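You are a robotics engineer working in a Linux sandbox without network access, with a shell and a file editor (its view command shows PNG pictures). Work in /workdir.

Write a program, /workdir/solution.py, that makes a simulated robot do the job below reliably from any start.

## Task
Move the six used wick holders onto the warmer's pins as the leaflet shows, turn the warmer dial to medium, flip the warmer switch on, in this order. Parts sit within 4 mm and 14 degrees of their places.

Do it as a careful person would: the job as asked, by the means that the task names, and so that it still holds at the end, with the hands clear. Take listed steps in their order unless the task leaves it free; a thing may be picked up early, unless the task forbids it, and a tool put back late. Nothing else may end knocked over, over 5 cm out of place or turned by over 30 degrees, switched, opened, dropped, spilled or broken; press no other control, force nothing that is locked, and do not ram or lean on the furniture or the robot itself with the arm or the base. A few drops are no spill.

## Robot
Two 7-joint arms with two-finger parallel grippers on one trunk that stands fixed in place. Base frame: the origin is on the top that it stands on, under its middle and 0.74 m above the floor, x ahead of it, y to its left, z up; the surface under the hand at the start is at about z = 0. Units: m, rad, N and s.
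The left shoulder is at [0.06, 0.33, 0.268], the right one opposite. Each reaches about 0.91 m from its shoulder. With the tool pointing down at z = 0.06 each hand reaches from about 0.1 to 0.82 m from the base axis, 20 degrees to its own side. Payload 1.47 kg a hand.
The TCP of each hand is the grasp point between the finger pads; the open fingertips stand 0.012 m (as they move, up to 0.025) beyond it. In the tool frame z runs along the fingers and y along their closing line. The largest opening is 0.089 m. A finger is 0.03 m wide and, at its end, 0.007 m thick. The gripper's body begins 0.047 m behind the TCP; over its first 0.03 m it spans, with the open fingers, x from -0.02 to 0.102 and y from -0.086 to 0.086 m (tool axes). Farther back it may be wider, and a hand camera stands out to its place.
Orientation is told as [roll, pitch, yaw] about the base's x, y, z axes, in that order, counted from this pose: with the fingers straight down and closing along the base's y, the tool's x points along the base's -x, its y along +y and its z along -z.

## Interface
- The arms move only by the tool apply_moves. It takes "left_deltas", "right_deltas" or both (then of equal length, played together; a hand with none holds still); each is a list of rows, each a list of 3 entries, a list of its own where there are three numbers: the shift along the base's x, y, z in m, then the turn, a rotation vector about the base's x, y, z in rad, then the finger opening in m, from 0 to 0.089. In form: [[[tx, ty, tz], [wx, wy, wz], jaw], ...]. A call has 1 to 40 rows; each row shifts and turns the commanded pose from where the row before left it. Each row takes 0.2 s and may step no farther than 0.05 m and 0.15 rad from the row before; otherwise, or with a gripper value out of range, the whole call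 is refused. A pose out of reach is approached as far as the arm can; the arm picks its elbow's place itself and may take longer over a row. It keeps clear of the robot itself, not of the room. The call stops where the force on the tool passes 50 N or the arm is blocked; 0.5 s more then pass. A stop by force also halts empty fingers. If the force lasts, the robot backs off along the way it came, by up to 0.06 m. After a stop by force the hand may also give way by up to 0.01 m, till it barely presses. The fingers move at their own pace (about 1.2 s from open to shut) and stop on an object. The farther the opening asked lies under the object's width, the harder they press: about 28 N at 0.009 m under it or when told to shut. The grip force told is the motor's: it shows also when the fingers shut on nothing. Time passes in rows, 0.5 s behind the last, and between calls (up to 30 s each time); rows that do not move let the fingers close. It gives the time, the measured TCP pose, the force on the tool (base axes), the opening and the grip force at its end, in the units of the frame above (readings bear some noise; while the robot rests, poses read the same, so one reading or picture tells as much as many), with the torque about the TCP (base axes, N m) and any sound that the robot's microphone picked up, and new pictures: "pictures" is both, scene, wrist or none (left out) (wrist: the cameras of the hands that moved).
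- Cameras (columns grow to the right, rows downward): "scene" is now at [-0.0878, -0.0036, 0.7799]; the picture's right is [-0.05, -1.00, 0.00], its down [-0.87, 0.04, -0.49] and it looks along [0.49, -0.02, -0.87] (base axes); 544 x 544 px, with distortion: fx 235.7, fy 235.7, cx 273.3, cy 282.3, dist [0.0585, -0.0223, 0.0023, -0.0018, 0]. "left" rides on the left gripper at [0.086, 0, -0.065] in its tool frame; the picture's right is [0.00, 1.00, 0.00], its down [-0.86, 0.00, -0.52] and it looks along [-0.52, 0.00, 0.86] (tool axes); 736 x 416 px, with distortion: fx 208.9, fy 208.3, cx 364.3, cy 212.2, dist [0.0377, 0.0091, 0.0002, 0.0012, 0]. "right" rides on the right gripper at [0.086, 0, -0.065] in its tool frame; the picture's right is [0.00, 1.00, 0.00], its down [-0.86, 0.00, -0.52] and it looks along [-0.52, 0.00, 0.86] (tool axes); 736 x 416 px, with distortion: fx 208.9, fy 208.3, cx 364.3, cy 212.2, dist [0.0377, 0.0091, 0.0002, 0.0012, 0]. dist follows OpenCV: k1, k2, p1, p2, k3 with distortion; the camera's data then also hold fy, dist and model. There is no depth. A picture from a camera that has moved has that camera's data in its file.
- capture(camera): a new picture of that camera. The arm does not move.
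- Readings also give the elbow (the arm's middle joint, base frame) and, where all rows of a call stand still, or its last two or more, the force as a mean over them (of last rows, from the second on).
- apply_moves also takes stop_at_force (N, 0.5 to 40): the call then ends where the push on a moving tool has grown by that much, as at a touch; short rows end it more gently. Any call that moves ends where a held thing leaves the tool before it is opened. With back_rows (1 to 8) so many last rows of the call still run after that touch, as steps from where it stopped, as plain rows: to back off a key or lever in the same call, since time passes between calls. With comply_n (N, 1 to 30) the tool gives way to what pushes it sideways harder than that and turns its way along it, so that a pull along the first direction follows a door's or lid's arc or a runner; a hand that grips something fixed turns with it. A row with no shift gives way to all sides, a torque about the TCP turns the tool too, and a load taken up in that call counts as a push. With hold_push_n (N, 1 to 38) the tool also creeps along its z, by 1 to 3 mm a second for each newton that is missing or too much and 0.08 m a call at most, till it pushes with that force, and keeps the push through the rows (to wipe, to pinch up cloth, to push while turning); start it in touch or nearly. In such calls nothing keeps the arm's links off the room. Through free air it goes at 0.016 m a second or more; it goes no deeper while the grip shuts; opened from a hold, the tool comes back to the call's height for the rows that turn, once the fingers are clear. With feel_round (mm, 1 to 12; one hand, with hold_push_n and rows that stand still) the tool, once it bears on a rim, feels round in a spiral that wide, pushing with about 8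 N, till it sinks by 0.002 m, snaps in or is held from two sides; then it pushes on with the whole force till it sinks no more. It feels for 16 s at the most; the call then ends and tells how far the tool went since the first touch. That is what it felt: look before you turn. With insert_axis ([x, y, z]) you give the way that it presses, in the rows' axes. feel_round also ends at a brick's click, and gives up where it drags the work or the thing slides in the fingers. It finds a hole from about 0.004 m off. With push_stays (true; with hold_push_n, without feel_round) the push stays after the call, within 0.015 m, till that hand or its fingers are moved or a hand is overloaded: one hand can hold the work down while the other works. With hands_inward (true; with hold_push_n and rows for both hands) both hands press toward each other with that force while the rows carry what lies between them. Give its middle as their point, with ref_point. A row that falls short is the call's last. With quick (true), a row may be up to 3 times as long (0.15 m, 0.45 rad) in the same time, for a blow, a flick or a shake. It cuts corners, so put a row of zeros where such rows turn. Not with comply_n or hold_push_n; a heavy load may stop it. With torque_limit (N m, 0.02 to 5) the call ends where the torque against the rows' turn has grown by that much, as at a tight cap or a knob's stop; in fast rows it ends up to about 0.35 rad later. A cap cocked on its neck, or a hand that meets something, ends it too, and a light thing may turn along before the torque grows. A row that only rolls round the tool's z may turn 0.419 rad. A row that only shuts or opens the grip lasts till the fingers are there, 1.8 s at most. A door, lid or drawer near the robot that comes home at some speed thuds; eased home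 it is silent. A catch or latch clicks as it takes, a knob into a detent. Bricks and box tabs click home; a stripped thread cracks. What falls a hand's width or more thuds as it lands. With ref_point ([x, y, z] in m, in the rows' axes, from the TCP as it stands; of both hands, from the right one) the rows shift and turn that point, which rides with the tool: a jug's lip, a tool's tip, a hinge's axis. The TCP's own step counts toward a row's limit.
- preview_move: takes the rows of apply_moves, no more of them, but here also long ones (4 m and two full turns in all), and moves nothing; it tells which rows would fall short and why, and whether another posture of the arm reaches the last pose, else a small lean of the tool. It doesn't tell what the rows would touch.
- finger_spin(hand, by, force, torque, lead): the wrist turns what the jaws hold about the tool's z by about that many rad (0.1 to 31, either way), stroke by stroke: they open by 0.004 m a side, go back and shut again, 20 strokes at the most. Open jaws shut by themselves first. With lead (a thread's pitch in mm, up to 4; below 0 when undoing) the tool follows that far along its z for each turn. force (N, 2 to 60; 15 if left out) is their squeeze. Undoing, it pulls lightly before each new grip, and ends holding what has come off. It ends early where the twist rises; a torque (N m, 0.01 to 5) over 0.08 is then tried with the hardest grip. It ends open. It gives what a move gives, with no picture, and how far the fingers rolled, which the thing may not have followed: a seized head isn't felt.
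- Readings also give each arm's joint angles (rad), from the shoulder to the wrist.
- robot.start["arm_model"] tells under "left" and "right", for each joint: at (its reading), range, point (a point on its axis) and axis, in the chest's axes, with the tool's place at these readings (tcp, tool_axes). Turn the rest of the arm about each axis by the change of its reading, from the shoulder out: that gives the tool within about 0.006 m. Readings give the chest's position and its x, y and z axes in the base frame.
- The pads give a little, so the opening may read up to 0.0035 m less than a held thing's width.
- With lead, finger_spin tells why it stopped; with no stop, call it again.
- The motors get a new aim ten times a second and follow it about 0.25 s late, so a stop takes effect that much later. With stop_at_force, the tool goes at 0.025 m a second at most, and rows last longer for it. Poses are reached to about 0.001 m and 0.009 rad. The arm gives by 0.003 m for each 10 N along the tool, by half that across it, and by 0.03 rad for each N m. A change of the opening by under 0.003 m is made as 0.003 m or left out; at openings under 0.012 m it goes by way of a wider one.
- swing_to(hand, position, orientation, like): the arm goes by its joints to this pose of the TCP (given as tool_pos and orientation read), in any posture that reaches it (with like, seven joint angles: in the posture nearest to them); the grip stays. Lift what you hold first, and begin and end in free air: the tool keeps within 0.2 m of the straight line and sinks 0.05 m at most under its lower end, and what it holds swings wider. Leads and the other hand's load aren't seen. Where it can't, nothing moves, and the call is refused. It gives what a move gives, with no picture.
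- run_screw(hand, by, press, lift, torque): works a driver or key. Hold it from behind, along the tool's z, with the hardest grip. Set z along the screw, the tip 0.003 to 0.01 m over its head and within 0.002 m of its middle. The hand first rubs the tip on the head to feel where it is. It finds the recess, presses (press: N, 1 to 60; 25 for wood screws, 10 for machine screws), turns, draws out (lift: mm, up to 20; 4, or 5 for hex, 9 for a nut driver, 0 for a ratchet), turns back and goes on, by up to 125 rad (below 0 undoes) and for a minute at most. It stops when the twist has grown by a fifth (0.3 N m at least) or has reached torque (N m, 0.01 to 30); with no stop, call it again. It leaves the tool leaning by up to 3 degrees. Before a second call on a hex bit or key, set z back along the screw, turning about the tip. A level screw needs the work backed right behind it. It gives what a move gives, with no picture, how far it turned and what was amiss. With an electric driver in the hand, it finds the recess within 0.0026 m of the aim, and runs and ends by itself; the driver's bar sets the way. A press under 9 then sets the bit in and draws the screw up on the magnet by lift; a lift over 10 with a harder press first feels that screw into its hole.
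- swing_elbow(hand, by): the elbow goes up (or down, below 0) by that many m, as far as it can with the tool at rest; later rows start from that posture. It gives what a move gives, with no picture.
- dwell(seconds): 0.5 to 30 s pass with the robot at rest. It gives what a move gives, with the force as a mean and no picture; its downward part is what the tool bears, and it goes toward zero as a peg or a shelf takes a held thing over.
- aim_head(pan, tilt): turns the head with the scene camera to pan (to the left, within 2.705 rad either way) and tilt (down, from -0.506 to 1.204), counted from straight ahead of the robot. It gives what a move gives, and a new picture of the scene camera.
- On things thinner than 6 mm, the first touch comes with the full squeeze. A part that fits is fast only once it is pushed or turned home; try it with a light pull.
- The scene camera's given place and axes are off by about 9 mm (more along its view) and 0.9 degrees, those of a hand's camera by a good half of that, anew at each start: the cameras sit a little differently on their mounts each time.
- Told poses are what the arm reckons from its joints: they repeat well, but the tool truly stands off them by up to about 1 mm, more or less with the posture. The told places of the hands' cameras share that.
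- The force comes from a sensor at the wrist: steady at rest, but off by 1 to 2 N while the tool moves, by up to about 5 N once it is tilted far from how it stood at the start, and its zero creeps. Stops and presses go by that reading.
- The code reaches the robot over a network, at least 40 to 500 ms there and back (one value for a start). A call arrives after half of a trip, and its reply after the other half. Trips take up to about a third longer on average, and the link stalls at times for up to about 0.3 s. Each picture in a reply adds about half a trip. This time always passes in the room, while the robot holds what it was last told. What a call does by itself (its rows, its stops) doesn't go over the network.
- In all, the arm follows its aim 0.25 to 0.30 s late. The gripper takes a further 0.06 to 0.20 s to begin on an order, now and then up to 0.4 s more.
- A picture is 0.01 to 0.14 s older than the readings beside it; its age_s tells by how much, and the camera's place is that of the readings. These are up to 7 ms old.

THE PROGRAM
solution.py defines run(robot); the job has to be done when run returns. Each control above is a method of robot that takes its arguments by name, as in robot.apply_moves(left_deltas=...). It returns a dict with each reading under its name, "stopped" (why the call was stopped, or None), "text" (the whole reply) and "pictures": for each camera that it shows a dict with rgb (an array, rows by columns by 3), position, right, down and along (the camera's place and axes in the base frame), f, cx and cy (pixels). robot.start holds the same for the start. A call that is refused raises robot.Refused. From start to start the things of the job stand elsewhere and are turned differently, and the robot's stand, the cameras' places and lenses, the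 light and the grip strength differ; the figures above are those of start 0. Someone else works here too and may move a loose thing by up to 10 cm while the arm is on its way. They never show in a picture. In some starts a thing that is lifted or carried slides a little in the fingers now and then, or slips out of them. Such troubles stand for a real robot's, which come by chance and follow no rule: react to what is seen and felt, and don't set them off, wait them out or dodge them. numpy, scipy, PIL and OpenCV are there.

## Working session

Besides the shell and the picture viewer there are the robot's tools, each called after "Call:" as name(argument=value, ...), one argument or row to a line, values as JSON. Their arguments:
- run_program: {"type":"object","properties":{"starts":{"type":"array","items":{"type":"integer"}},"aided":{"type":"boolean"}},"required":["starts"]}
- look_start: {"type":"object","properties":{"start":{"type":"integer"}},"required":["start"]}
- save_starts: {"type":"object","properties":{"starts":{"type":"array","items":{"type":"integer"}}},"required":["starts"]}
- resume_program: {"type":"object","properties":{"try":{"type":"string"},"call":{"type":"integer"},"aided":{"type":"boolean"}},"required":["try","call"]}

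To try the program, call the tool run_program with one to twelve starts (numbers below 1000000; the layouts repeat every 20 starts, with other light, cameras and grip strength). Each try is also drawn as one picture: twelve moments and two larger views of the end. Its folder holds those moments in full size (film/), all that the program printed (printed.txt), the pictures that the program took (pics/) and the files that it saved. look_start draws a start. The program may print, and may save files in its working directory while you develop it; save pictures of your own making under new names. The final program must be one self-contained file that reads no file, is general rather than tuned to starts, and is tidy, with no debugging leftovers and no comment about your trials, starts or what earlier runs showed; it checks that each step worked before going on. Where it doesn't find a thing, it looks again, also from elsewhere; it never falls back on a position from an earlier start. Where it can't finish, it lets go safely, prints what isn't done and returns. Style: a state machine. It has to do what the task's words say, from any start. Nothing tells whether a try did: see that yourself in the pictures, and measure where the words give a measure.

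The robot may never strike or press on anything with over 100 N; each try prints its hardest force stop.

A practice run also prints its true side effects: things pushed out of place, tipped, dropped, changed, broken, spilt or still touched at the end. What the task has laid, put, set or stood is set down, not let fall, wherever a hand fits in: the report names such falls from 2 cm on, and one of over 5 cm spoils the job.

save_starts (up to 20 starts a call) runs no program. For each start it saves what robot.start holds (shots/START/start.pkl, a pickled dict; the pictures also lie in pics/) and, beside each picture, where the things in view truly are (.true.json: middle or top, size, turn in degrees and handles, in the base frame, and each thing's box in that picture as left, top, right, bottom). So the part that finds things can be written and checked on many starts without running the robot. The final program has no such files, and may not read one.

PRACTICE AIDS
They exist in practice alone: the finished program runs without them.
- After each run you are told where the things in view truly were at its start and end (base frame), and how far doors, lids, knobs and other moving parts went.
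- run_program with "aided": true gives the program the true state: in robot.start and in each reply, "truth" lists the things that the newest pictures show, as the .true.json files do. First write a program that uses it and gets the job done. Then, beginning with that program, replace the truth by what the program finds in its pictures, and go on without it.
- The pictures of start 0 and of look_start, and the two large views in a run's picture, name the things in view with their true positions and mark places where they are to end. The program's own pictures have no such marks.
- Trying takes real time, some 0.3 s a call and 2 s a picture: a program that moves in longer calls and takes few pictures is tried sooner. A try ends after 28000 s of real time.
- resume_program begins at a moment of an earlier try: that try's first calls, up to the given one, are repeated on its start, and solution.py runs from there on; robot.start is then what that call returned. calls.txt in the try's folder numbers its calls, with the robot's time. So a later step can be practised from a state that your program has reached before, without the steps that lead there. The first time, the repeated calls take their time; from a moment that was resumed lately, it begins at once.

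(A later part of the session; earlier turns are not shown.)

Call:
run_program(
  starts=[612,613,614,615,616,617,618,619,620,621,623,629],
)

```text
start 612: the program ran to its end; ended at 338 s after 169 calls; force stops 0; side effects: none; picture: runs/028_start612/film.png
truly, at the start (base frame, m): used wick holder middle [0.246, 0.233, 0.088], turned 21.0 degrees; used wick holder middle [0.425, 0.232, 0.088], turned -14.0 degrees; used wick holder middle [0.365, 0.385, 0.088], turned -23.0 degrees; used wick holder middle [0.191, -0.24, 0.088], turned 47.0 degrees; used wick holder middle [0.345, -0.204, 0.088], turned -37.0 degrees; used wick holder middle [0.4, -0.369, 0.088], turned 43.0 degrees; warmer dial middle [0.247, 0.0, 0.066], turned to 0.0 degrees (shut 0.0, open 210.0); warmer switch middle [0.247, -0.085, 0.058], turned to -0.0 degrees (shut 0.0, open 24.0); cured candle middle [0.345, -0.204, 0.053], turned -122.0 degrees; leaflet middle [0.612, 0.025, 0.133], turned -95.0 degrees; cured candle middle [0.425, 0.232, 0.053], turned -111.0 degrees; cured candle middle [0.246, 0.233, 0.053], turned -57.0 degrees; cured candle middle [0.365, 0.385, 0.053], turned -89.0 degrees; cured candle middle [0.191, -0.24, 0.053], turned -57.0 degrees
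truly, at the end (base frame, m): used wick holder middle [0.355, 0.063, 0.082], turned -1.0 degrees; used wick holder middle [0.355, 0.105, 0.082], turned 0.0 degrees; used wick holder middle [0.356, 0.021, 0.082], turned -1.0 degrees; used wick holder middle [0.355, -0.062, 0.082], turned -1.0 degrees; used wick holder middle [0.354, -0.02, 0.082], turned -2.0 degrees; used wick holder middle [0.354, -0.105, 0.082], turned 0.0 degrees; warmer dial middle [0.247, 0.0, 0.066], turned to 140.6 degrees (shut 0.0, open 210.0); warmer switch middle [0.247, -0.085, 0.058], turned to 24.0 degrees (shut 0.0, open 24.0); cured candle middle [0.365, 0.385, 0.053], turned -89.0 degrees; cured candle middle [0.4, -0.369, 0.053], turned -69.0 degrees; cured candle middle [0.246, 0.233, 0.053], turned -57.0 degrees; cured candle middle [0.191, -0.24, 0.053], turned -57.0 degrees; cured candle middle [0.345, -0.204, 0.053], turned -122.0 degrees; cured candle middle [0.425, 0.232, 0.053], turned -111.0 degrees
truly, parts that move: warmer dial turns from 0 (shut) to 210 (open) degrees: 0 at the start, 0 to 140.7 on the way, 140.6 at the end; warmer switch turns from 0 (shut) to 24 (open) degrees: -0 at the start, -0 to 24 on the way, 24 at the end
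Done: six holders on the pins, dial at medium, warmer on.

start 613: the program ran to its end; ended at 355 s after 170 calls; force stops 0; side effects: none; picture: runs/028_start613/film.png
truly, at the start (base frame, m): used wick holder middle [0.229, 0.119, 0.088], turned -25.0 degrees; used wick holder middle [0.373, 0.113, 0.088], turned -19.0 degrees; used wick holder middle [0.211, 0.254, 0.088], turned -22.0 degrees; used wick holder middle [0.246, -0.291, 0.088], turned 29.0 degrees; used wick holder middle [0.373, -0.326, 0.088], turned -22.0 degrees; used wick holder middle [0.201, -0.451, 0.088], turned 11.0 degrees; warmer dial middle [0.197, -0.1, 0.066], turned to 0.0 degrees (shut 0.0, open 210.0); warmer switch middle [0.197, -0.185, 0.058], turned to -0.0 degrees (shut 0.0, open 24.0); cured candle middle [0.373, -0.326, 0.053], turned -107.0 degrees; cured candle middle [0.246, -0.291, 0.053], turned -75.0 degrees; cured candle middle [0.201, -0.451, 0.053], turned -101.0 degrees; cured candle middle [0.373, 0.113, 0.053], turned -116.0 degrees; cured candle middle [0.229, 0.119, 0.053], turned -103.0 degrees; leaflet middle [0.598, -0.136, 0.133], turned -90.0 degrees; cured candle middle [0.211, 0.254, 0.053], turned -88.0 degrees
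truly, at the end (base frame, m): used wick holder middle [0.305, -0.037, 0.082], turned 0.0 degrees; used wick holder middle [0.305, 0.004, 0.082], turned -2.0 degrees; used wick holder middle [0.305, -0.078, 0.082], turned 0.0 degrees; used wick holder middle [0.305, -0.121, 0.082], turned 1.0 degrees; used wick holder middle [0.306, -0.163, 0.082], turned 0.0 degrees; used wick holder middle [0.305, -0.205, 0.082], turned 0.0 degrees; warmer dial middle [0.197, -0.1, 0.066], turned to 140.2 degrees (shut 0.0, open 210.0); warmer switch middle [0.197, -0.185, 0.058], turned to 24.0 degrees (shut 0.0, open 24.0); cured candle middle [0.201, -0.451, 0.053], turned -101.0 degrees; cured candle middle [0.211, 0.254, 0.053], turned -88.0 degrees; cured candle middle [0.373, -0.326, 0.053], turned -107.0 degrees; cured candle middle [0.246, -0.291, 0.053], turned -75.0 degrees; cured candle middle [0.229, 0.119, 0.053], turned -103.0 degrees; cured candle middle [0.373, 0.113, 0.053], turned -116.0 degrees
truly, parts that move: warmer dial turns from 0 (shut) to 210 (open) degrees: 0 at the start, 0 to 140.2 on the way, 140.2 at the end; warmer switch turns from 0 (shut) to 24 (open) degrees: -0 at the start, -0 to 24 on the way, 24 at the end
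Done: six holders on the pins, dial at medium, warmer on.

start 614: the program ran to its end; ended at 342 s after 169 calls; force stops 0; side effects: none; picture: runs/028_start614/film.png
truly, at the start (base frame, m): used wick holder middle [0.234, 0.207, 0.088], turned 9.0 degrees; used wick holder middle [0.446, 0.225, 0.088], turned 26.0 degrees; used wick holder middle [0.303, 0.353, 0.088], turned -61.0 degrees; used wick holder middle [0.234, -0.24, 0.088], turned 1.0 degrees; used wick holder middle [0.432, -0.21, 0.088], turned -14.0 degrees; used wick holder middle [0.349, -0.393, 0.088], turned 56.0 degrees; warmer dial middle [0.247, 0.0, 0.066], turned to 0.0 degrees (shut 0.0, open 210.0); warmer switch middle [0.247, -0.085, 0.058], turned to -0.0 degrees (shut 0.0, open 24.0); cured candle middle [0.446, 0.225, 0.053], turned -71.0 degrees; cured candle middle [0.234, 0.207, 0.053], turned -69.0 degrees; cured candle middle [0.303, 0.353, 0.053], turned -127.0 degrees; cured candle middle [0.432, -0.21, 0.053], turned -99.0 degrees; leaflet middle [0.64, -0.019, 0.133], turned -91.0 degrees; cured candle middle [0.234, -0.24, 0.053], turned -103.0 degrees
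truly, at the end (base frame, m): used wick holder middle [0.355, 0.104, 0.082], turned 0.0 degrees; used wick holder middle [0.356, 0.063, 0.082], turned 0.0 degrees; used wick holder middle [0.355, 0.022, 0.082], turned 0.0 degrees; used wick holder middle [0.355, -0.063, 0.082], turned 0.0 degrees; used wick holder middle [0.355, -0.021, 0.082], turned 0.0 degrees; used wick holder middle [0.354, -0.104, 0.082], turned 0.0 degrees; warmer dial middle [0.247, 0.0, 0.066], turned to 140.3 degrees (shut 0.0, open 210.0); warmer switch middle [0.247, -0.085, 0.058], turned to 24.0 degrees (shut 0.0, open 24.0); cured candle middle [0.349, -0.393, 0.053], turned -56.0 degrees; cured candle middle [0.303, 0.353, 0.053], turned -127.0 degrees; cured candle middle [0.234, -0.24, 0.053], turned -103.0 degrees; cured candle middle [0.234, 0.207, 0.053], turned -69.0 degrees; cured candle middle [0.446, 0.225, 0.053], turned -71.0 degrees; cured candle middle [0.432, -0.21, 0.053], turned -99.0 degrees
truly, parts that move: warmer dial turns from 0 (shut) to 210 (open) degrees: 0 at the start, 0 to 140.3 on the way, 140.3 at the end; warmer switch turns from 0 (shut) to 24 (open) degrees: -0 at the start, -0 to 24 on the way, 24 at the end
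Done: six holders on the pins, dial at medium, warmer on.

start 615: the program ran to its end; ended at 345 s after 169 calls; force stops 0; side effects: none; picture: runs/028_start615/film.png
truly, at the start (base frame, m): used wick holder middle [0.246, 0.271, 0.088], turned -42.0 degrees; used wick holder middle [0.444, 0.27, 0.088], turned -20.0 degrees; used wick holder middle [0.257, 0.399, 0.088], turned -49.0 degrees; used wick holder middle [0.222, -0.177, 0.088], turned 36.0 degrees; used wick holder middle [0.404, -0.139, 0.088], turned -43.0 degrees; used wick holder middle [0.274, -0.319, 0.088], turned 6.0 degrees; warmer dial middle [0.247, 0.05, 0.066], turned to 0.0 degrees (shut 0.0, open 210.0); warmer switch middle [0.247, -0.035, 0.058], turned to -0.0 degrees (shut 0.0, open 24.0); leaflet middle [0.656, 0.028, 0.133], turned -93.0 degrees; cured candle middle [0.404, -0.139, 0.053], turned -128.0 degrees; cured candle middle [0.246, 0.271, 0.053], turned -120.0 degrees; cured candle middle [0.257, 0.399, 0.053], turned -115.0 degrees; cured candle middle [0.444, 0.27, 0.053], turned -117.0 degrees; cured candle middle [0.222, -0.177, 0.053], turned -68.0 degrees
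truly, at the end (base frame, m): used wick holder middle [0.355, 0.112, 0.082], turned -1.0 degrees; used wick holder middle [0.355, 0.156, 0.082], turned 0.0 degrees; used wick holder middle [0.355, 0.071, 0.082], turned -1.0 degrees; used wick holder middle [0.355, -0.013, 0.082], turned 0.0 degrees; used wick holder middle [0.356, 0.028, 0.082], turned 0.0 degrees; used wick holder middle [0.355, -0.055, 0.082], turned 0.0 degrees; warmer dial middle [0.247, 0.05, 0.066], turned to 139.4 degrees (shut 0.0, open 210.0); warmer switch middle [0.247, -0.035, 0.058], turned to 24.0 degrees (shut 0.0, open 24.0); cured candle middle [0.257, 0.399, 0.053], turned -115.0 degrees; cured candle middle [0.274, -0.319, 0.053], turned -106.0 degrees; cured candle middle [0.246, 0.271, 0.053], turned -120.0 degrees; cured candle middle [0.444, 0.27, 0.053], turned -117.0 degrees; cured candle middle [0.222, -0.177, 0.053], turned -68.0 degrees; cured candle middle [0.404, -0.139, 0.053], turned -128.0 degrees
truly, parts that move: warmer dial turns from 0 (shut) to 210 (open) degrees: 0 at the start, 0 to 139.5 on the way, 139.4 at the end; warmer switch turns from 0 (shut) to 24 (open) degrees: -0 at the start, -0 to 24 on the way, 24 at the end
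Done: six holders on the pins, dial at medium, warmer on.

start 616: the program ran to its end; ended at 364 s after 174 calls; force stops 0; side effects: none; picture: runs/028_start616/film.png
truly, at the start (base frame, m): used wick holder middle [0.248, 0.16, 0.088], turned 10.0 degrees; used wick holder middle [0.444, 0.105, 0.088], turned -2.0 degrees; used wick holder middle [0.441, 0.222, 0.088], turned 16.0 degrees; used wick holder middle [0.231, -0.333, 0.088], turned -12.0 degrees; used wick holder middle [0.394, -0.317, 0.088], turned -41.0 degrees; used wick holder middle [0.388, -0.459, 0.088], turned -9.0 degrees; warmer dial middle [0.247, -0.1, 0.066], turned to 0.0 degrees (shut 0.0, open 210.0); warmer switch middle [0.247, -0.185, 0.058], turned to -0.0 degrees (shut 0.0, open 24.0); cured candle middle [0.248, 0.16, 0.053], turned -68.0 degrees; cured candle middle [0.444, 0.105, 0.053], turned -99.0 degrees; cured candle middle [0.394, -0.317, 0.053], turned -126.0 degrees; cured candle middle [0.231, -0.333, 0.053], turned -116.0 degrees; cured candle middle [0.441, 0.222, 0.053], turned -50.0 degrees; leaflet middle [0.639, -0.043, 0.133], turned -88.0 degrees; cured candle middle [0.388, -0.459, 0.053], turned -121.0 degrees
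truly, at the end (base frame, m): used wick holder middle [0.355, -0.038, 0.082], turned 1.0 degrees; used wick holder middle [0.356, 0.005, 0.082], turned 0.0 degrees; used wick holder middle [0.355, -0.079, 0.082], turned 0.0 degrees; used wick holder middle [0.356, -0.162, 0.082], turned 0.0 degrees; used wick holder middle [0.355, -0.121, 0.082], turned -2.0 degrees; used wick holder middle [0.355, -0.205, 0.082], turned 0.0 degrees; warmer dial middle [0.247, -0.1, 0.066], turned to 140.5 degrees (shut 0.0, open 210.0); warmer switch middle [0.247, -0.185, 0.058], turned to 24.0 degrees (shut 0.0, open 24.0); cured candle middle [0.388, -0.459, 0.053], turned -121.0 degrees; cured candle middle [0.231, -0.333, 0.053], turned -116.0 degrees; cured candle middle [0.394, -0.317, 0.053], turned -126.0 degrees; cured candle middle [0.441, 0.222, 0.053], turned -50.0 degrees; cured candle middle [0.248, 0.16, 0.053], turned -68.0 degrees; cured candle middle [0.444, 0.105, 0.053], turned -99.0 degrees
truly, parts that move: warmer dial turns from 0 (shut) to 210 (open) degrees: 0 at the start, 0 to 140.5 on the way, 140.5 at the end; warmer switch turns from 0 (shut) to 24 (open) degrees: -0 at the start, -0 to 24 on the way, 24 at the end
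Done: six holders on the pins, dial at medium, warmer on.

start 617: the program ran to its end; ended at 364 s after 169 calls; force stops 0; side effects: none; picture: runs/028_start617/film.png
truly, at the start (base frame, m): used wick holder middle [0.25, 0.146, 0.088], turned 11.0 degrees; used wick holder middle [0.44, 0.102, 0.088], turned 24.0 degrees; used wick holder middle [0.269, 0.284, 0.088], turned -58.0 degrees; used wick holder middle [0.276, -0.312, 0.088], turned 37.0 degrees; used wick holder middle [0.406, -0.3, 0.088], turned -23.0 degrees; used wick holder middle [0.429, -0.46, 0.088], turned -2.0 degrees; warmer dial middle [0.247, -0.1, 0.066], turned to 0.0 degrees (shut 0.0, open 210.0); warmer switch middle [0.247, -0.185, 0.058], turned to -0.0 degrees (shut 0.0, open 24.0); cured candle middle [0.44, 0.102, 0.053], turned -73.0 degrees; cured candle middle [0.25, 0.146, 0.053], turned -67.0 degrees; cured candle middle [0.406, -0.3, 0.053], turned -108.0 degrees; cured candle middle [0.276, -0.312, 0.053], turned -67.0 degrees; cured candle middle [0.269, 0.284, 0.053], turned -124.0 degrees; leaflet middle [0.639, -0.064, 0.133], turned -86.0 degrees; cured candle middle [0.429, -0.46, 0.053], turned -114.0 degrees
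truly, at the end (base frame, m): used wick holder middle [0.356, -0.037, 0.082], turned 0.0 degrees; used wick holder middle [0.355, 0.005, 0.082], turned 1.0 degrees; used wick holder middle [0.355, -0.079, 0.082], turned 0.0 degrees; used wick holder middle [0.356, -0.163, 0.082], turned 0.0 degrees; used wick holder middle [0.356, -0.121, 0.082], turned 0.0 degrees; used wick holder middle [0.356, -0.205, 0.082], turned 0.0 degrees; warmer dial middle [0.247, -0.1, 0.066], turned to 140.2 degrees (shut 0.0, open 210.0); warmer switch middle [0.247, -0.185, 0.058], turned to 24.0 degrees (shut 0.0, open 24.0); cured candle middle [0.269, 0.284, 0.053], turned -124.0 degrees; cured candle middle [0.429, -0.46, 0.053], turned -114.0 degrees; cured candle middle [0.276, -0.312, 0.053], turned -67.0 degrees; cured candle middle [0.406, -0.3, 0.053], turned -108.0 degrees; cured candle middle [0.25, 0.146, 0.053], turned -67.0 degrees; cured candle middle [0.44, 0.102, 0.053], turned -73.0 degrees
truly, parts that move: warmer dial turns from 0 (shut) to 210 (open) degrees: 0 at the start, 0 to 140.2 on the way, 140.2 at the end; warmer switch turns from 0 (shut) to 24 (open) degrees: -0 at the start, -0 to 24 on the way, 24 at the end
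Done: six holders on the pins, dial at medium, warmer on.

start 618: the program ran to its end; ended at 377 s after 169 calls; force stops 0; side effects: none; picture: runs/028_start618/film.png
truly, at the start (base frame, m): used wick holder middle [0.197, 0.098, 0.088], turned -16.0 degrees; used wick holder middle [0.323, 0.122, 0.088], turned 35.0 degrees; used wick holder middle [0.27, 0.265, 0.088], turned 7.0 degrees; used wick holder middle [0.32, -0.305, 0.088], turned 43.0 degrees; used wick holder middle [0.44, -0.335, 0.088], turned -5.0 degrees; used wick holder middle [0.312, -0.424, 0.088], turned 24.0 degrees; warmer dial middle [0.247, -0.1, 0.066], turned to 0.0 degrees (shut 0.0, open 210.0); warmer switch middle [0.247, -0.185, 0.058], turned to -0.0 degrees (shut 0.0, open 24.0); cured candle middle [0.323, 0.122, 0.053], turned -62.0 degrees; cured candle middle [0.197, 0.098, 0.053], turned -94.0 degrees; leaflet middle [0.607, -0.005, 0.133], turned -87.0 degrees; cured candle middle [0.27, 0.265, 0.053], turned -59.0 degrees; cured candle middle [0.44, -0.335, 0.053], turned -90.0 degrees; cured candle middle [0.32, -0.305, 0.053], turned -61.0 degrees; cured candle middle [0.312, -0.424, 0.053], turned -88.0 degrees
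truly, at the end (base frame, m): used wick holder middle [0.355, 0.005, 0.082], turned 0.0 degrees; used wick holder middle [0.355, -0.037, 0.082], turned 0.0 degrees; used wick holder middle [0.355, -0.079, 0.082], turned -1.0 degrees; used wick holder middle [0.355, -0.121, 0.082], turned 0.0 degrees; used wick holder middle [0.355, -0.163, 0.082], turned 0.0 degrees; used wick holder middle [0.355, -0.206, 0.082], turned 0.0 degrees; warmer dial middle [0.247, -0.1, 0.066], turned to 140.7 degrees (shut 0.0, open 210.0); warmer switch middle [0.247, -0.185, 0.058], turned to 24.0 degrees (shut 0.0, open 24.0); cured candle middle [0.312, -0.424, 0.053], turned -88.0 degrees; cured candle middle [0.27, 0.265, 0.053], turned -59.0 degrees; cured candle middle [0.32, -0.305, 0.053], turned -61.0 degrees; cured candle middle [0.44, -0.335, 0.053], turned -90.0 degrees; cured candle middle [0.323, 0.122, 0.053], turned -62.0 degrees; cured candle middle [0.197, 0.098, 0.053], turned -94.0 degrees
truly, parts that move: warmer dial turns from 0 (shut) to 210 (open) degrees: 0 at the start, 0 to 140.7 on the way, 140.7 at the end; warmer switch turns from 0 (shut) to 24 (open) degrees: -0 at the start, -0 to 24 on the way, 24 at the end
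Done: six holders on the pins, dial at medium, warmer on.

start 619: the program ran to its end; ended at 368 s after 168 calls; force stops 0; side effects: none; picture: runs/028_start619/film.png
truly, at the start (base frame, m): used wick holder middle [0.223, 0.093, 0.088], turned 17.0 degrees; used wick holder middle [0.406, 0.108, 0.088], turned 25.0 degrees; used wick holder middle [0.238, 0.249, 0.088], turned -43.0 degrees; used wick holder middle [0.28, -0.331, 0.088], turned 26.0 degrees; used wick holder middle [0.43, -0.301, 0.088], turned 6.0 degrees; used wick holder middle [0.268, -0.444, 0.088], turned 28.0 degrees; warmer dial middle [0.247, -0.1, 0.066], turned to 0.0 degrees (shut 0.0, open 210.0); warmer switch middle [0.247, -0.185, 0.058], turned to -0.0 degrees (shut 0.0, open 24.0); cured candle middle [0.406, 0.108, 0.053], turned -72.0 degrees; cured candle middle [0.43, -0.301, 0.053], turned -79.0 degrees; cured candle middle [0.223, 0.093, 0.053], turned -61.0 degrees; cured candle middle [0.28, -0.331, 0.053], turned -78.0 degrees; cured candle middle [0.268, -0.444, 0.053], turned -84.0 degrees; cured candle middle [0.238, 0.249, 0.053], turned -109.0 degrees; leaflet middle [0.649, -0.109, 0.133], turned -93.0 degrees
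truly, at the end (base frame, m): used wick holder middle [0.356, 0.005, 0.082], turned 0.0 degrees; used wick holder middle [0.355, -0.037, 0.082], turned 0.0 degrees; used wick holder middle [0.354, -0.079, 0.082], turned 0.0 degrees; used wick holder middle [0.355, -0.163, 0.082], turned 0.0 degrees; used wick holder middle [0.355, -0.121, 0.082], turned -1.0 degrees; used wick holder middle [0.355, -0.205, 0.082], turned 0.0 degrees; warmer dial middle [0.247, -0.1, 0.066], turned to 138.8 degrees (shut 0.0, open 210.0); warmer switch middle [0.247, -0.185, 0.058], turned to 24.0 degrees (shut 0.0, open 24.0); cured candle middle [0.268, -0.444, 0.053], turned -84.0 degrees; cured candle middle [0.238, 0.249, 0.053], turned -109.0 degrees; cured candle middle [0.28, -0.331, 0.053], turned -78.0 degrees; cured candle middle [0.43, -0.301, 0.053], turned -79.0 degrees; cured candle middle [0.406, 0.108, 0.053], turned -72.0 degrees; cured candle middle [0.223, 0.093, 0.053], turned -61.0 degrees
truly, parts that move: warmer dial turns from 0 (shut) to 210 (open) degrees: 0 at the start, 0 to 138.9 on the way, 138.8 at the end; warmer switch turns from 0 (shut) to 24 (open) degrees: -0 at the start, -0 to 24 on the way, 24 at the end
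Done: six holders on the pins, dial at medium, warmer on.

start 620: the program ran to its end; ended at 348 s after 169 calls; force stops 0; side effects: none; picture: runs/028_start620/film.png
truly, at the start (base frame, m): used wick holder middle [0.255, 0.222, 0.088], turned 5.0 degrees; used wick holder middle [0.398, 0.233, 0.088], turned 16.0 degrees; used wick holder middle [0.274, 0.342, 0.088], turned -11.0 degrees; used wick holder middle [0.237, -0.226, 0.088], turned -6.0 degrees; used wick holder middle [0.36, -0.211, 0.088], turned 22.0 degrees; used wick holder middle [0.266, -0.386, 0.088], turned -5.0 degrees; warmer dial middle [0.247, 0.0, 0.066], turned to 0.0 degrees (shut 0.0, open 210.0); warmer switch middle [0.247, -0.085, 0.058], turned to -0.0 degrees (shut 0.0, open 24.0); cured candle middle [0.36, -0.211, 0.053], turned -63.0 degrees; cured candle middle [0.398, 0.233, 0.053], turned -81.0 degrees; cured candle middle [0.255, 0.222, 0.053], turned -73.0 degrees; cured candle middle [0.237, -0.226, 0.053], turned -110.0 degrees; cured candle middle [0.274, 0.342, 0.053], turned -77.0 degrees; leaflet middle [0.617, 0.076, 0.133], turned -85.0 degrees
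truly, at the end (base frame, m): used wick holder middle [0.355, 0.105, 0.082], turned 0.0 degrees; used wick holder middle [0.356, 0.063, 0.082], turned 0.0 degrees; used wick holder middle [0.355, 0.02, 0.082], turned 0.0 degrees; used wick holder middle [0.356, -0.063, 0.082], turned 0.0 degrees; used wick holder middle [0.355, -0.021, 0.082], turned 1.0 degrees; used wick holder middle [0.356, -0.105, 0.082], turned 0.0 degrees; warmer dial middle [0.247, 0.0, 0.066], turned to 140.2 degrees (shut 0.0, open 210.0); warmer switch middle [0.247, -0.085, 0.058], turned to 24.0 degrees (shut 0.0, open 24.0); cured candle middle [0.266, -0.386, 0.053], turned -117.0 degrees; cured candle middle [0.274, 0.342, 0.053], turned -77.0 degrees; cured candle middle [0.237, -0.226, 0.053], turned -110.0 degrees; cured candle middle [0.255, 0.222, 0.053], turned -73.0 degrees; cured candle middle [0.398, 0.233, 0.053], turned -81.0 degrees; cured candle middle [0.36, -0.211, 0.053], turned -63.0 degrees
truly, parts that move: warmer dial turns from 0 (shut) to 210 (open) degrees: 0 at the start, 0 to 140.2 on the way, 140.2 at the end; warmer switch turns from 0 (shut) to 24 (open) degrees: -0 at the start, -0 to 24 on the way, 24 at the end
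Done: six holders on the pins, dial at medium, warmer on.

start 621: the program ran to its end; ended at 386 s after 169 calls; force stops 0; side effects: none; picture: runs/028_start621/film.png
truly, at the start (base frame, m): used wick holder middle [0.262, 0.193, 0.088], turned -41.0 degrees; used wick holder middle [0.387, 0.227, 0.088], turned 15.0 degrees; used wick holder middle [0.335, 0.369, 0.088], turned -36.0 degrees; used wick holder middle [0.209, -0.245, 0.088], turned -13.0 degrees; used wick holder middle [0.354, -0.197, 0.088], turned 23.0 degrees; used wick holder middle [0.342, -0.39, 0.088], turned 56.0 degrees; warmer dial middle [0.247, 0.0, 0.066], turned to 0.0 degrees (shut 0.0, open 210.0); warmer switch middle [0.247, -0.085, 0.058], turned to -0.0 degrees (shut 0.0, open 24.0); cured candle middle [0.387, 0.227, 0.053], turned -82.0 degrees; cured candle middle [0.262, 0.193, 0.053], turned -119.0 degrees; cured candle middle [0.354, -0.197, 0.053], turned -62.0 degrees; cured candle middle [0.335, 0.369, 0.053], turned -102.0 degrees; cured candle middle [0.209, -0.245, 0.053], turned -117.0 degrees; leaflet middle [0.626, 0.004, 0.133], turned -88.0 degrees
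truly, at the end (base frame, m): used wick holder middle [0.356, 0.105, 0.082], turned 0.0 degrees; used wick holder middle [0.355, 0.064, 0.082], turned -1.0 degrees; used wick holder middle [0.355, 0.021, 0.082], turned 0.0 degrees; used wick holder middle [0.356, -0.063, 0.082], turned 0.0 degrees; used wick holder middle [0.355, -0.021, 0.082], turned -1.0 degrees; used wick holder middle [0.355, -0.106, 0.082], turned -1.0 degrees; warmer dial middle [0.247, 0.0, 0.066], turned to 138.7 degrees (shut 0.0, open 210.0); warmer switch middle [0.247, -0.085, 0.058], turned to 24.0 degrees (shut 0.0, open 24.0); cured candle middle [0.342, -0.39, 0.053], turned -56.0 degrees; cured candle middle [0.335, 0.369, 0.053], turned -102.0 degrees; cured candle middle [0.209, -0.245, 0.053], turned -117.0 degrees; cured candle middle [0.387, 0.227, 0.053], turned -82.0 degrees; cured candle middle [0.354, -0.197, 0.053], turned -62.0 degrees; cured candle middle [0.262, 0.193, 0.053], turned -119.0 degrees
truly, parts that move: warmer dial turns from 0 (shut) to 210 (open) degrees: 0 at the start, 0 to 138.8 on the way, 138.7 at the end; warmer switch turns from 0 (shut) to 24 (open) degrees: -0 at the start, -0 to 24 on the way, 24 at the end
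Done: six holders on the pins, dial at medium, warmer on.

start 623: the program ran to its end; ended at 380 s after 169 calls; force stops 0; side effects: none; picture: runs/028_start623/film.png
truly, at the start (base frame, m): used wick holder middle [0.222, 0.076, 0.088], turned 12.0 degrees; used wick holder middle [0.412, 0.054, 0.088], turned 30.0 degrees; used wick holder middle [0.259, 0.231, 0.088], turned -10.0 degrees; used wick holder middle [0.236, -0.36, 0.088], turned -13.0 degrees; used wick holder middle [0.371, -0.35, 0.088], turned 11.0 degrees; used wick holder middle [0.267, -0.514, 0.088], turned 4.0 degrees; warmer dial middle [0.197, -0.15, 0.066], turned to 0.0 degrees (shut 0.0, open 210.0); warmer switch middle [0.197, -0.235, 0.058], turned to -0.0 degrees (shut 0.0, open 24.0); cured candle middle [0.412, 0.054, 0.053], turned -67.0 degrees; leaflet middle [0.604, -0.084, 0.133], turned -89.0 degrees; cured candle middle [0.222, 0.076, 0.053], turned -66.0 degrees; cured candle middle [0.259, 0.231, 0.053], turned -76.0 degrees
truly, at the end (base frame, m): used wick holder middle [0.306, -0.086, 0.082], turned 0.0 degrees; used wick holder middle [0.305, -0.045, 0.082], turned 0.0 degrees; used wick holder middle [0.305, -0.129, 0.082], turned 0.0 degrees; used wick holder middle [0.305, -0.214, 0.082], turned 0.0 degrees; used wick holder middle [0.306, -0.172, 0.082], turned 0.0 degrees; used wick holder middle [0.305, -0.255, 0.082], turned 0.0 degrees; warmer dial middle [0.197, -0.15, 0.066], turned to 139.5 degrees (shut 0.0, open 210.0); warmer switch middle [0.197, -0.235, 0.058], turned to 24.0 degrees (shut 0.0, open 24.0); cured candle middle [0.267, -0.514, 0.053], turned -108.0 degrees; cured candle middle [0.259,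 0.231, 0.053], turned -76.0 degrees; cured candle middle [0.236, -0.36, 0.053], turned -117.0 degrees; cured candle middle [0.371, -0.35, 0.053], turned -74.0 degrees
truly, parts that move: warmer dial turns from 0 (shut) to 210 (open) degrees: 0 at the start, 0 to 139.6 on the way, 139.5 at the end; warmer switch turns from 0 (shut) to 24 (open) degrees: -0 at the start, -0 to 24 on the way, 24 at the end
Done: six holders on the pins, dial at medium, warmer on.

start 629: the program ran to its end; ended at 409 s after 169 calls; force stops 0; side effects: none; picture: runs/028_start629/film.png
truly, at the start (base frame, m): used wick holder middle [0.183, 0.194, 0.088], turned 25.0 degrees; used wick holder middle [0.346, 0.22, 0.088], turned 14.0 degrees; used wick holder middle [0.363, 0.374, 0.088], turned -2.0 degrees; used wick holder middle [0.234, -0.223, 0.088], turned 39.0 degrees; used wick holder middle [0.371, -0.219, 0.088], turned 18.0 degrees; used wick holder middle [0.205, -0.38, 0.088], turned 5.0 degrees; warmer dial middle [0.197, 0.0, 0.066], turned to 0.0 degrees (shut 0.0, open 210.0); warmer switch middle [0.197, -0.085, 0.058], turned to -0.0 degrees (shut 0.0, open 24.0); cured candle middle [0.371, -0.219, 0.053], turned -67.0 degrees; cured candle middle [0.234, -0.223, 0.053], turned -65.0 degrees; leaflet middle [0.586, 0.026, 0.133], turned -96.0 degrees; cured candle middle [0.346, 0.22, 0.053], turned -83.0 degrees; cured candle middle [0.183, 0.194, 0.053], turned -53.0 degrees; cured candle middle [0.205, -0.38, 0.053], turned -107.0 degrees; cured candle middle [0.363, 0.374, 0.053], turned -68.0 degrees
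truly, at the end (base frame, m): used wick holder middle [0.305, 0.104, 0.082], turned 0.0 degrees; used wick holder middle [0.305, 0.064, 0.082], turned 0.0 degrees; used wick holder middle [0.305, 0.022, 0.082], turned 0.0 degrees; used wick holder middle [0.306, -0.062, 0.082], turned 0.0 degrees; used wick holder middle [0.306, -0.021, 0.082], turned 0.0 degrees; used wick holder middle [0.305, -0.104, 0.082], turned -1.0 degrees; warmer dial middle [0.197, 0.0, 0.066], turned to 139.9 degrees (shut 0.0, open 210.0); warmer switch middle [0.197, -0.085, 0.058], turned to 24.0 degrees (shut 0.0, open 24.0); cured candle middle [0.363, 0.374, 0.053], turned -68.0 degrees; cured candle middle [0.205, -0.38, 0.053], turned -107.0 degrees; cured candle middle [0.346, 0.22, 0.053], turned -83.0 degrees; cured candle middle [0.234, -0.223, 0.053], turned -65.0 degrees; cured candle middle [0.371, -0.219, 0.053], turned -67.0 degrees; cured candle middle [0.183, 0.194, 0.053], turned -53.0 degrees
truly, parts that move: warmer dial turns from 0 (shut) to 210 (open) degrees: 0 at the start, 0 to 139.9 on the way, 139.9 at the end; warmer switch turns from 0 (shut) to 24 (open) degrees: -0 at the start, -0 to 24 on the way, 24 at the end
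Done: six holders on the pins, dial at medium, warmer on.
```

View /workdir/runs/028_start616/film.png

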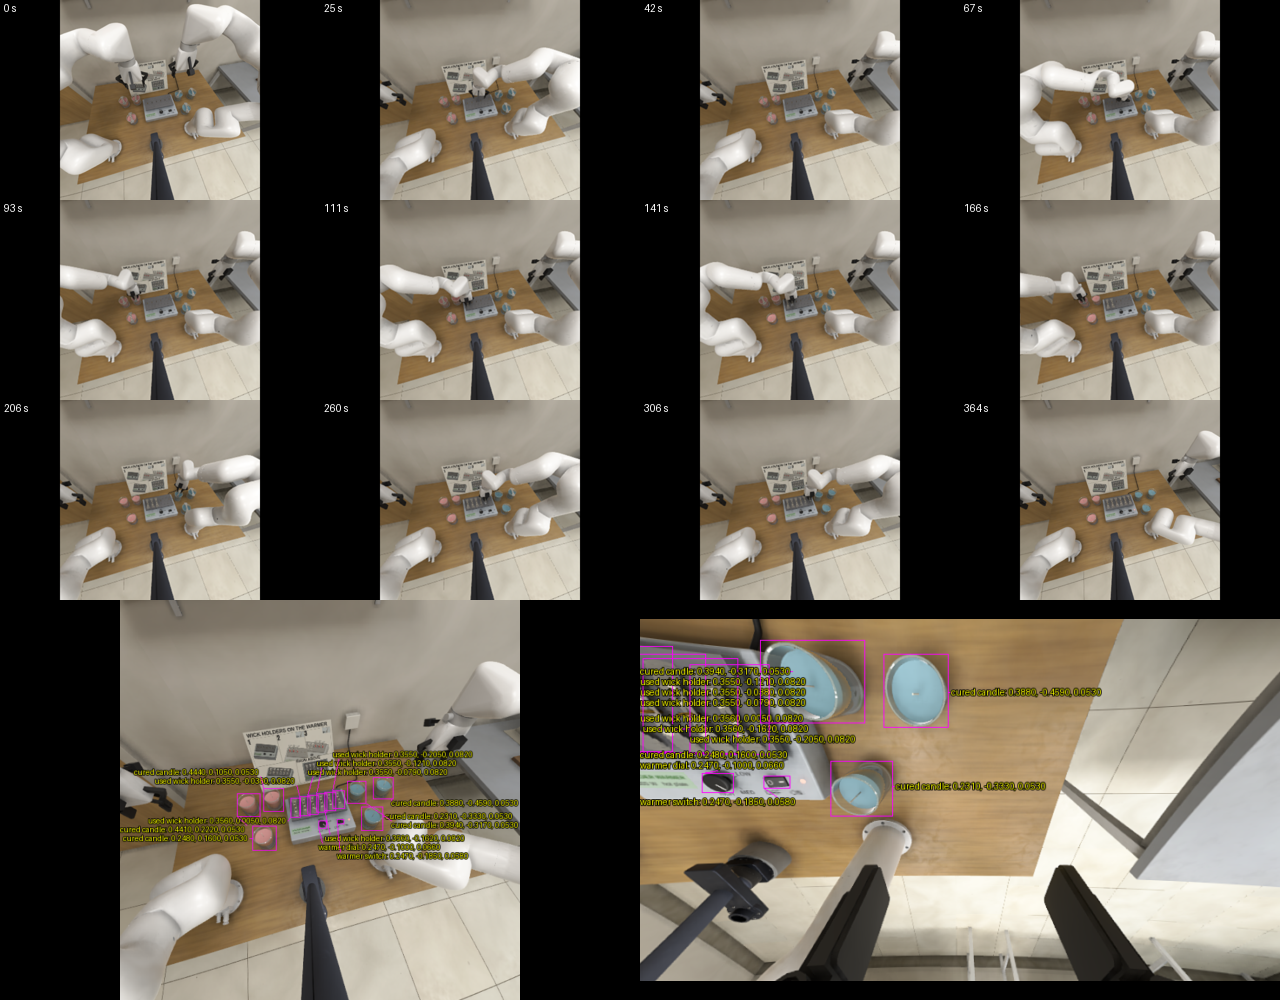

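```bash
cd /workdir && cmp solution.py runs/028_start629/solution.py && echo "solution.py is the tested file" && rm -f solution_v024.py && grep -c . solution.py && grep -n -i "debug\|practice\|truth\|start [0-9]\|pickle" solution.py; cat runs/028_start6*/printed.txt | sort | uniq -c
```

```text
solution.py is the tested file
759
     12 Done: six holders on the pins, dial at medium, warmer on.
```

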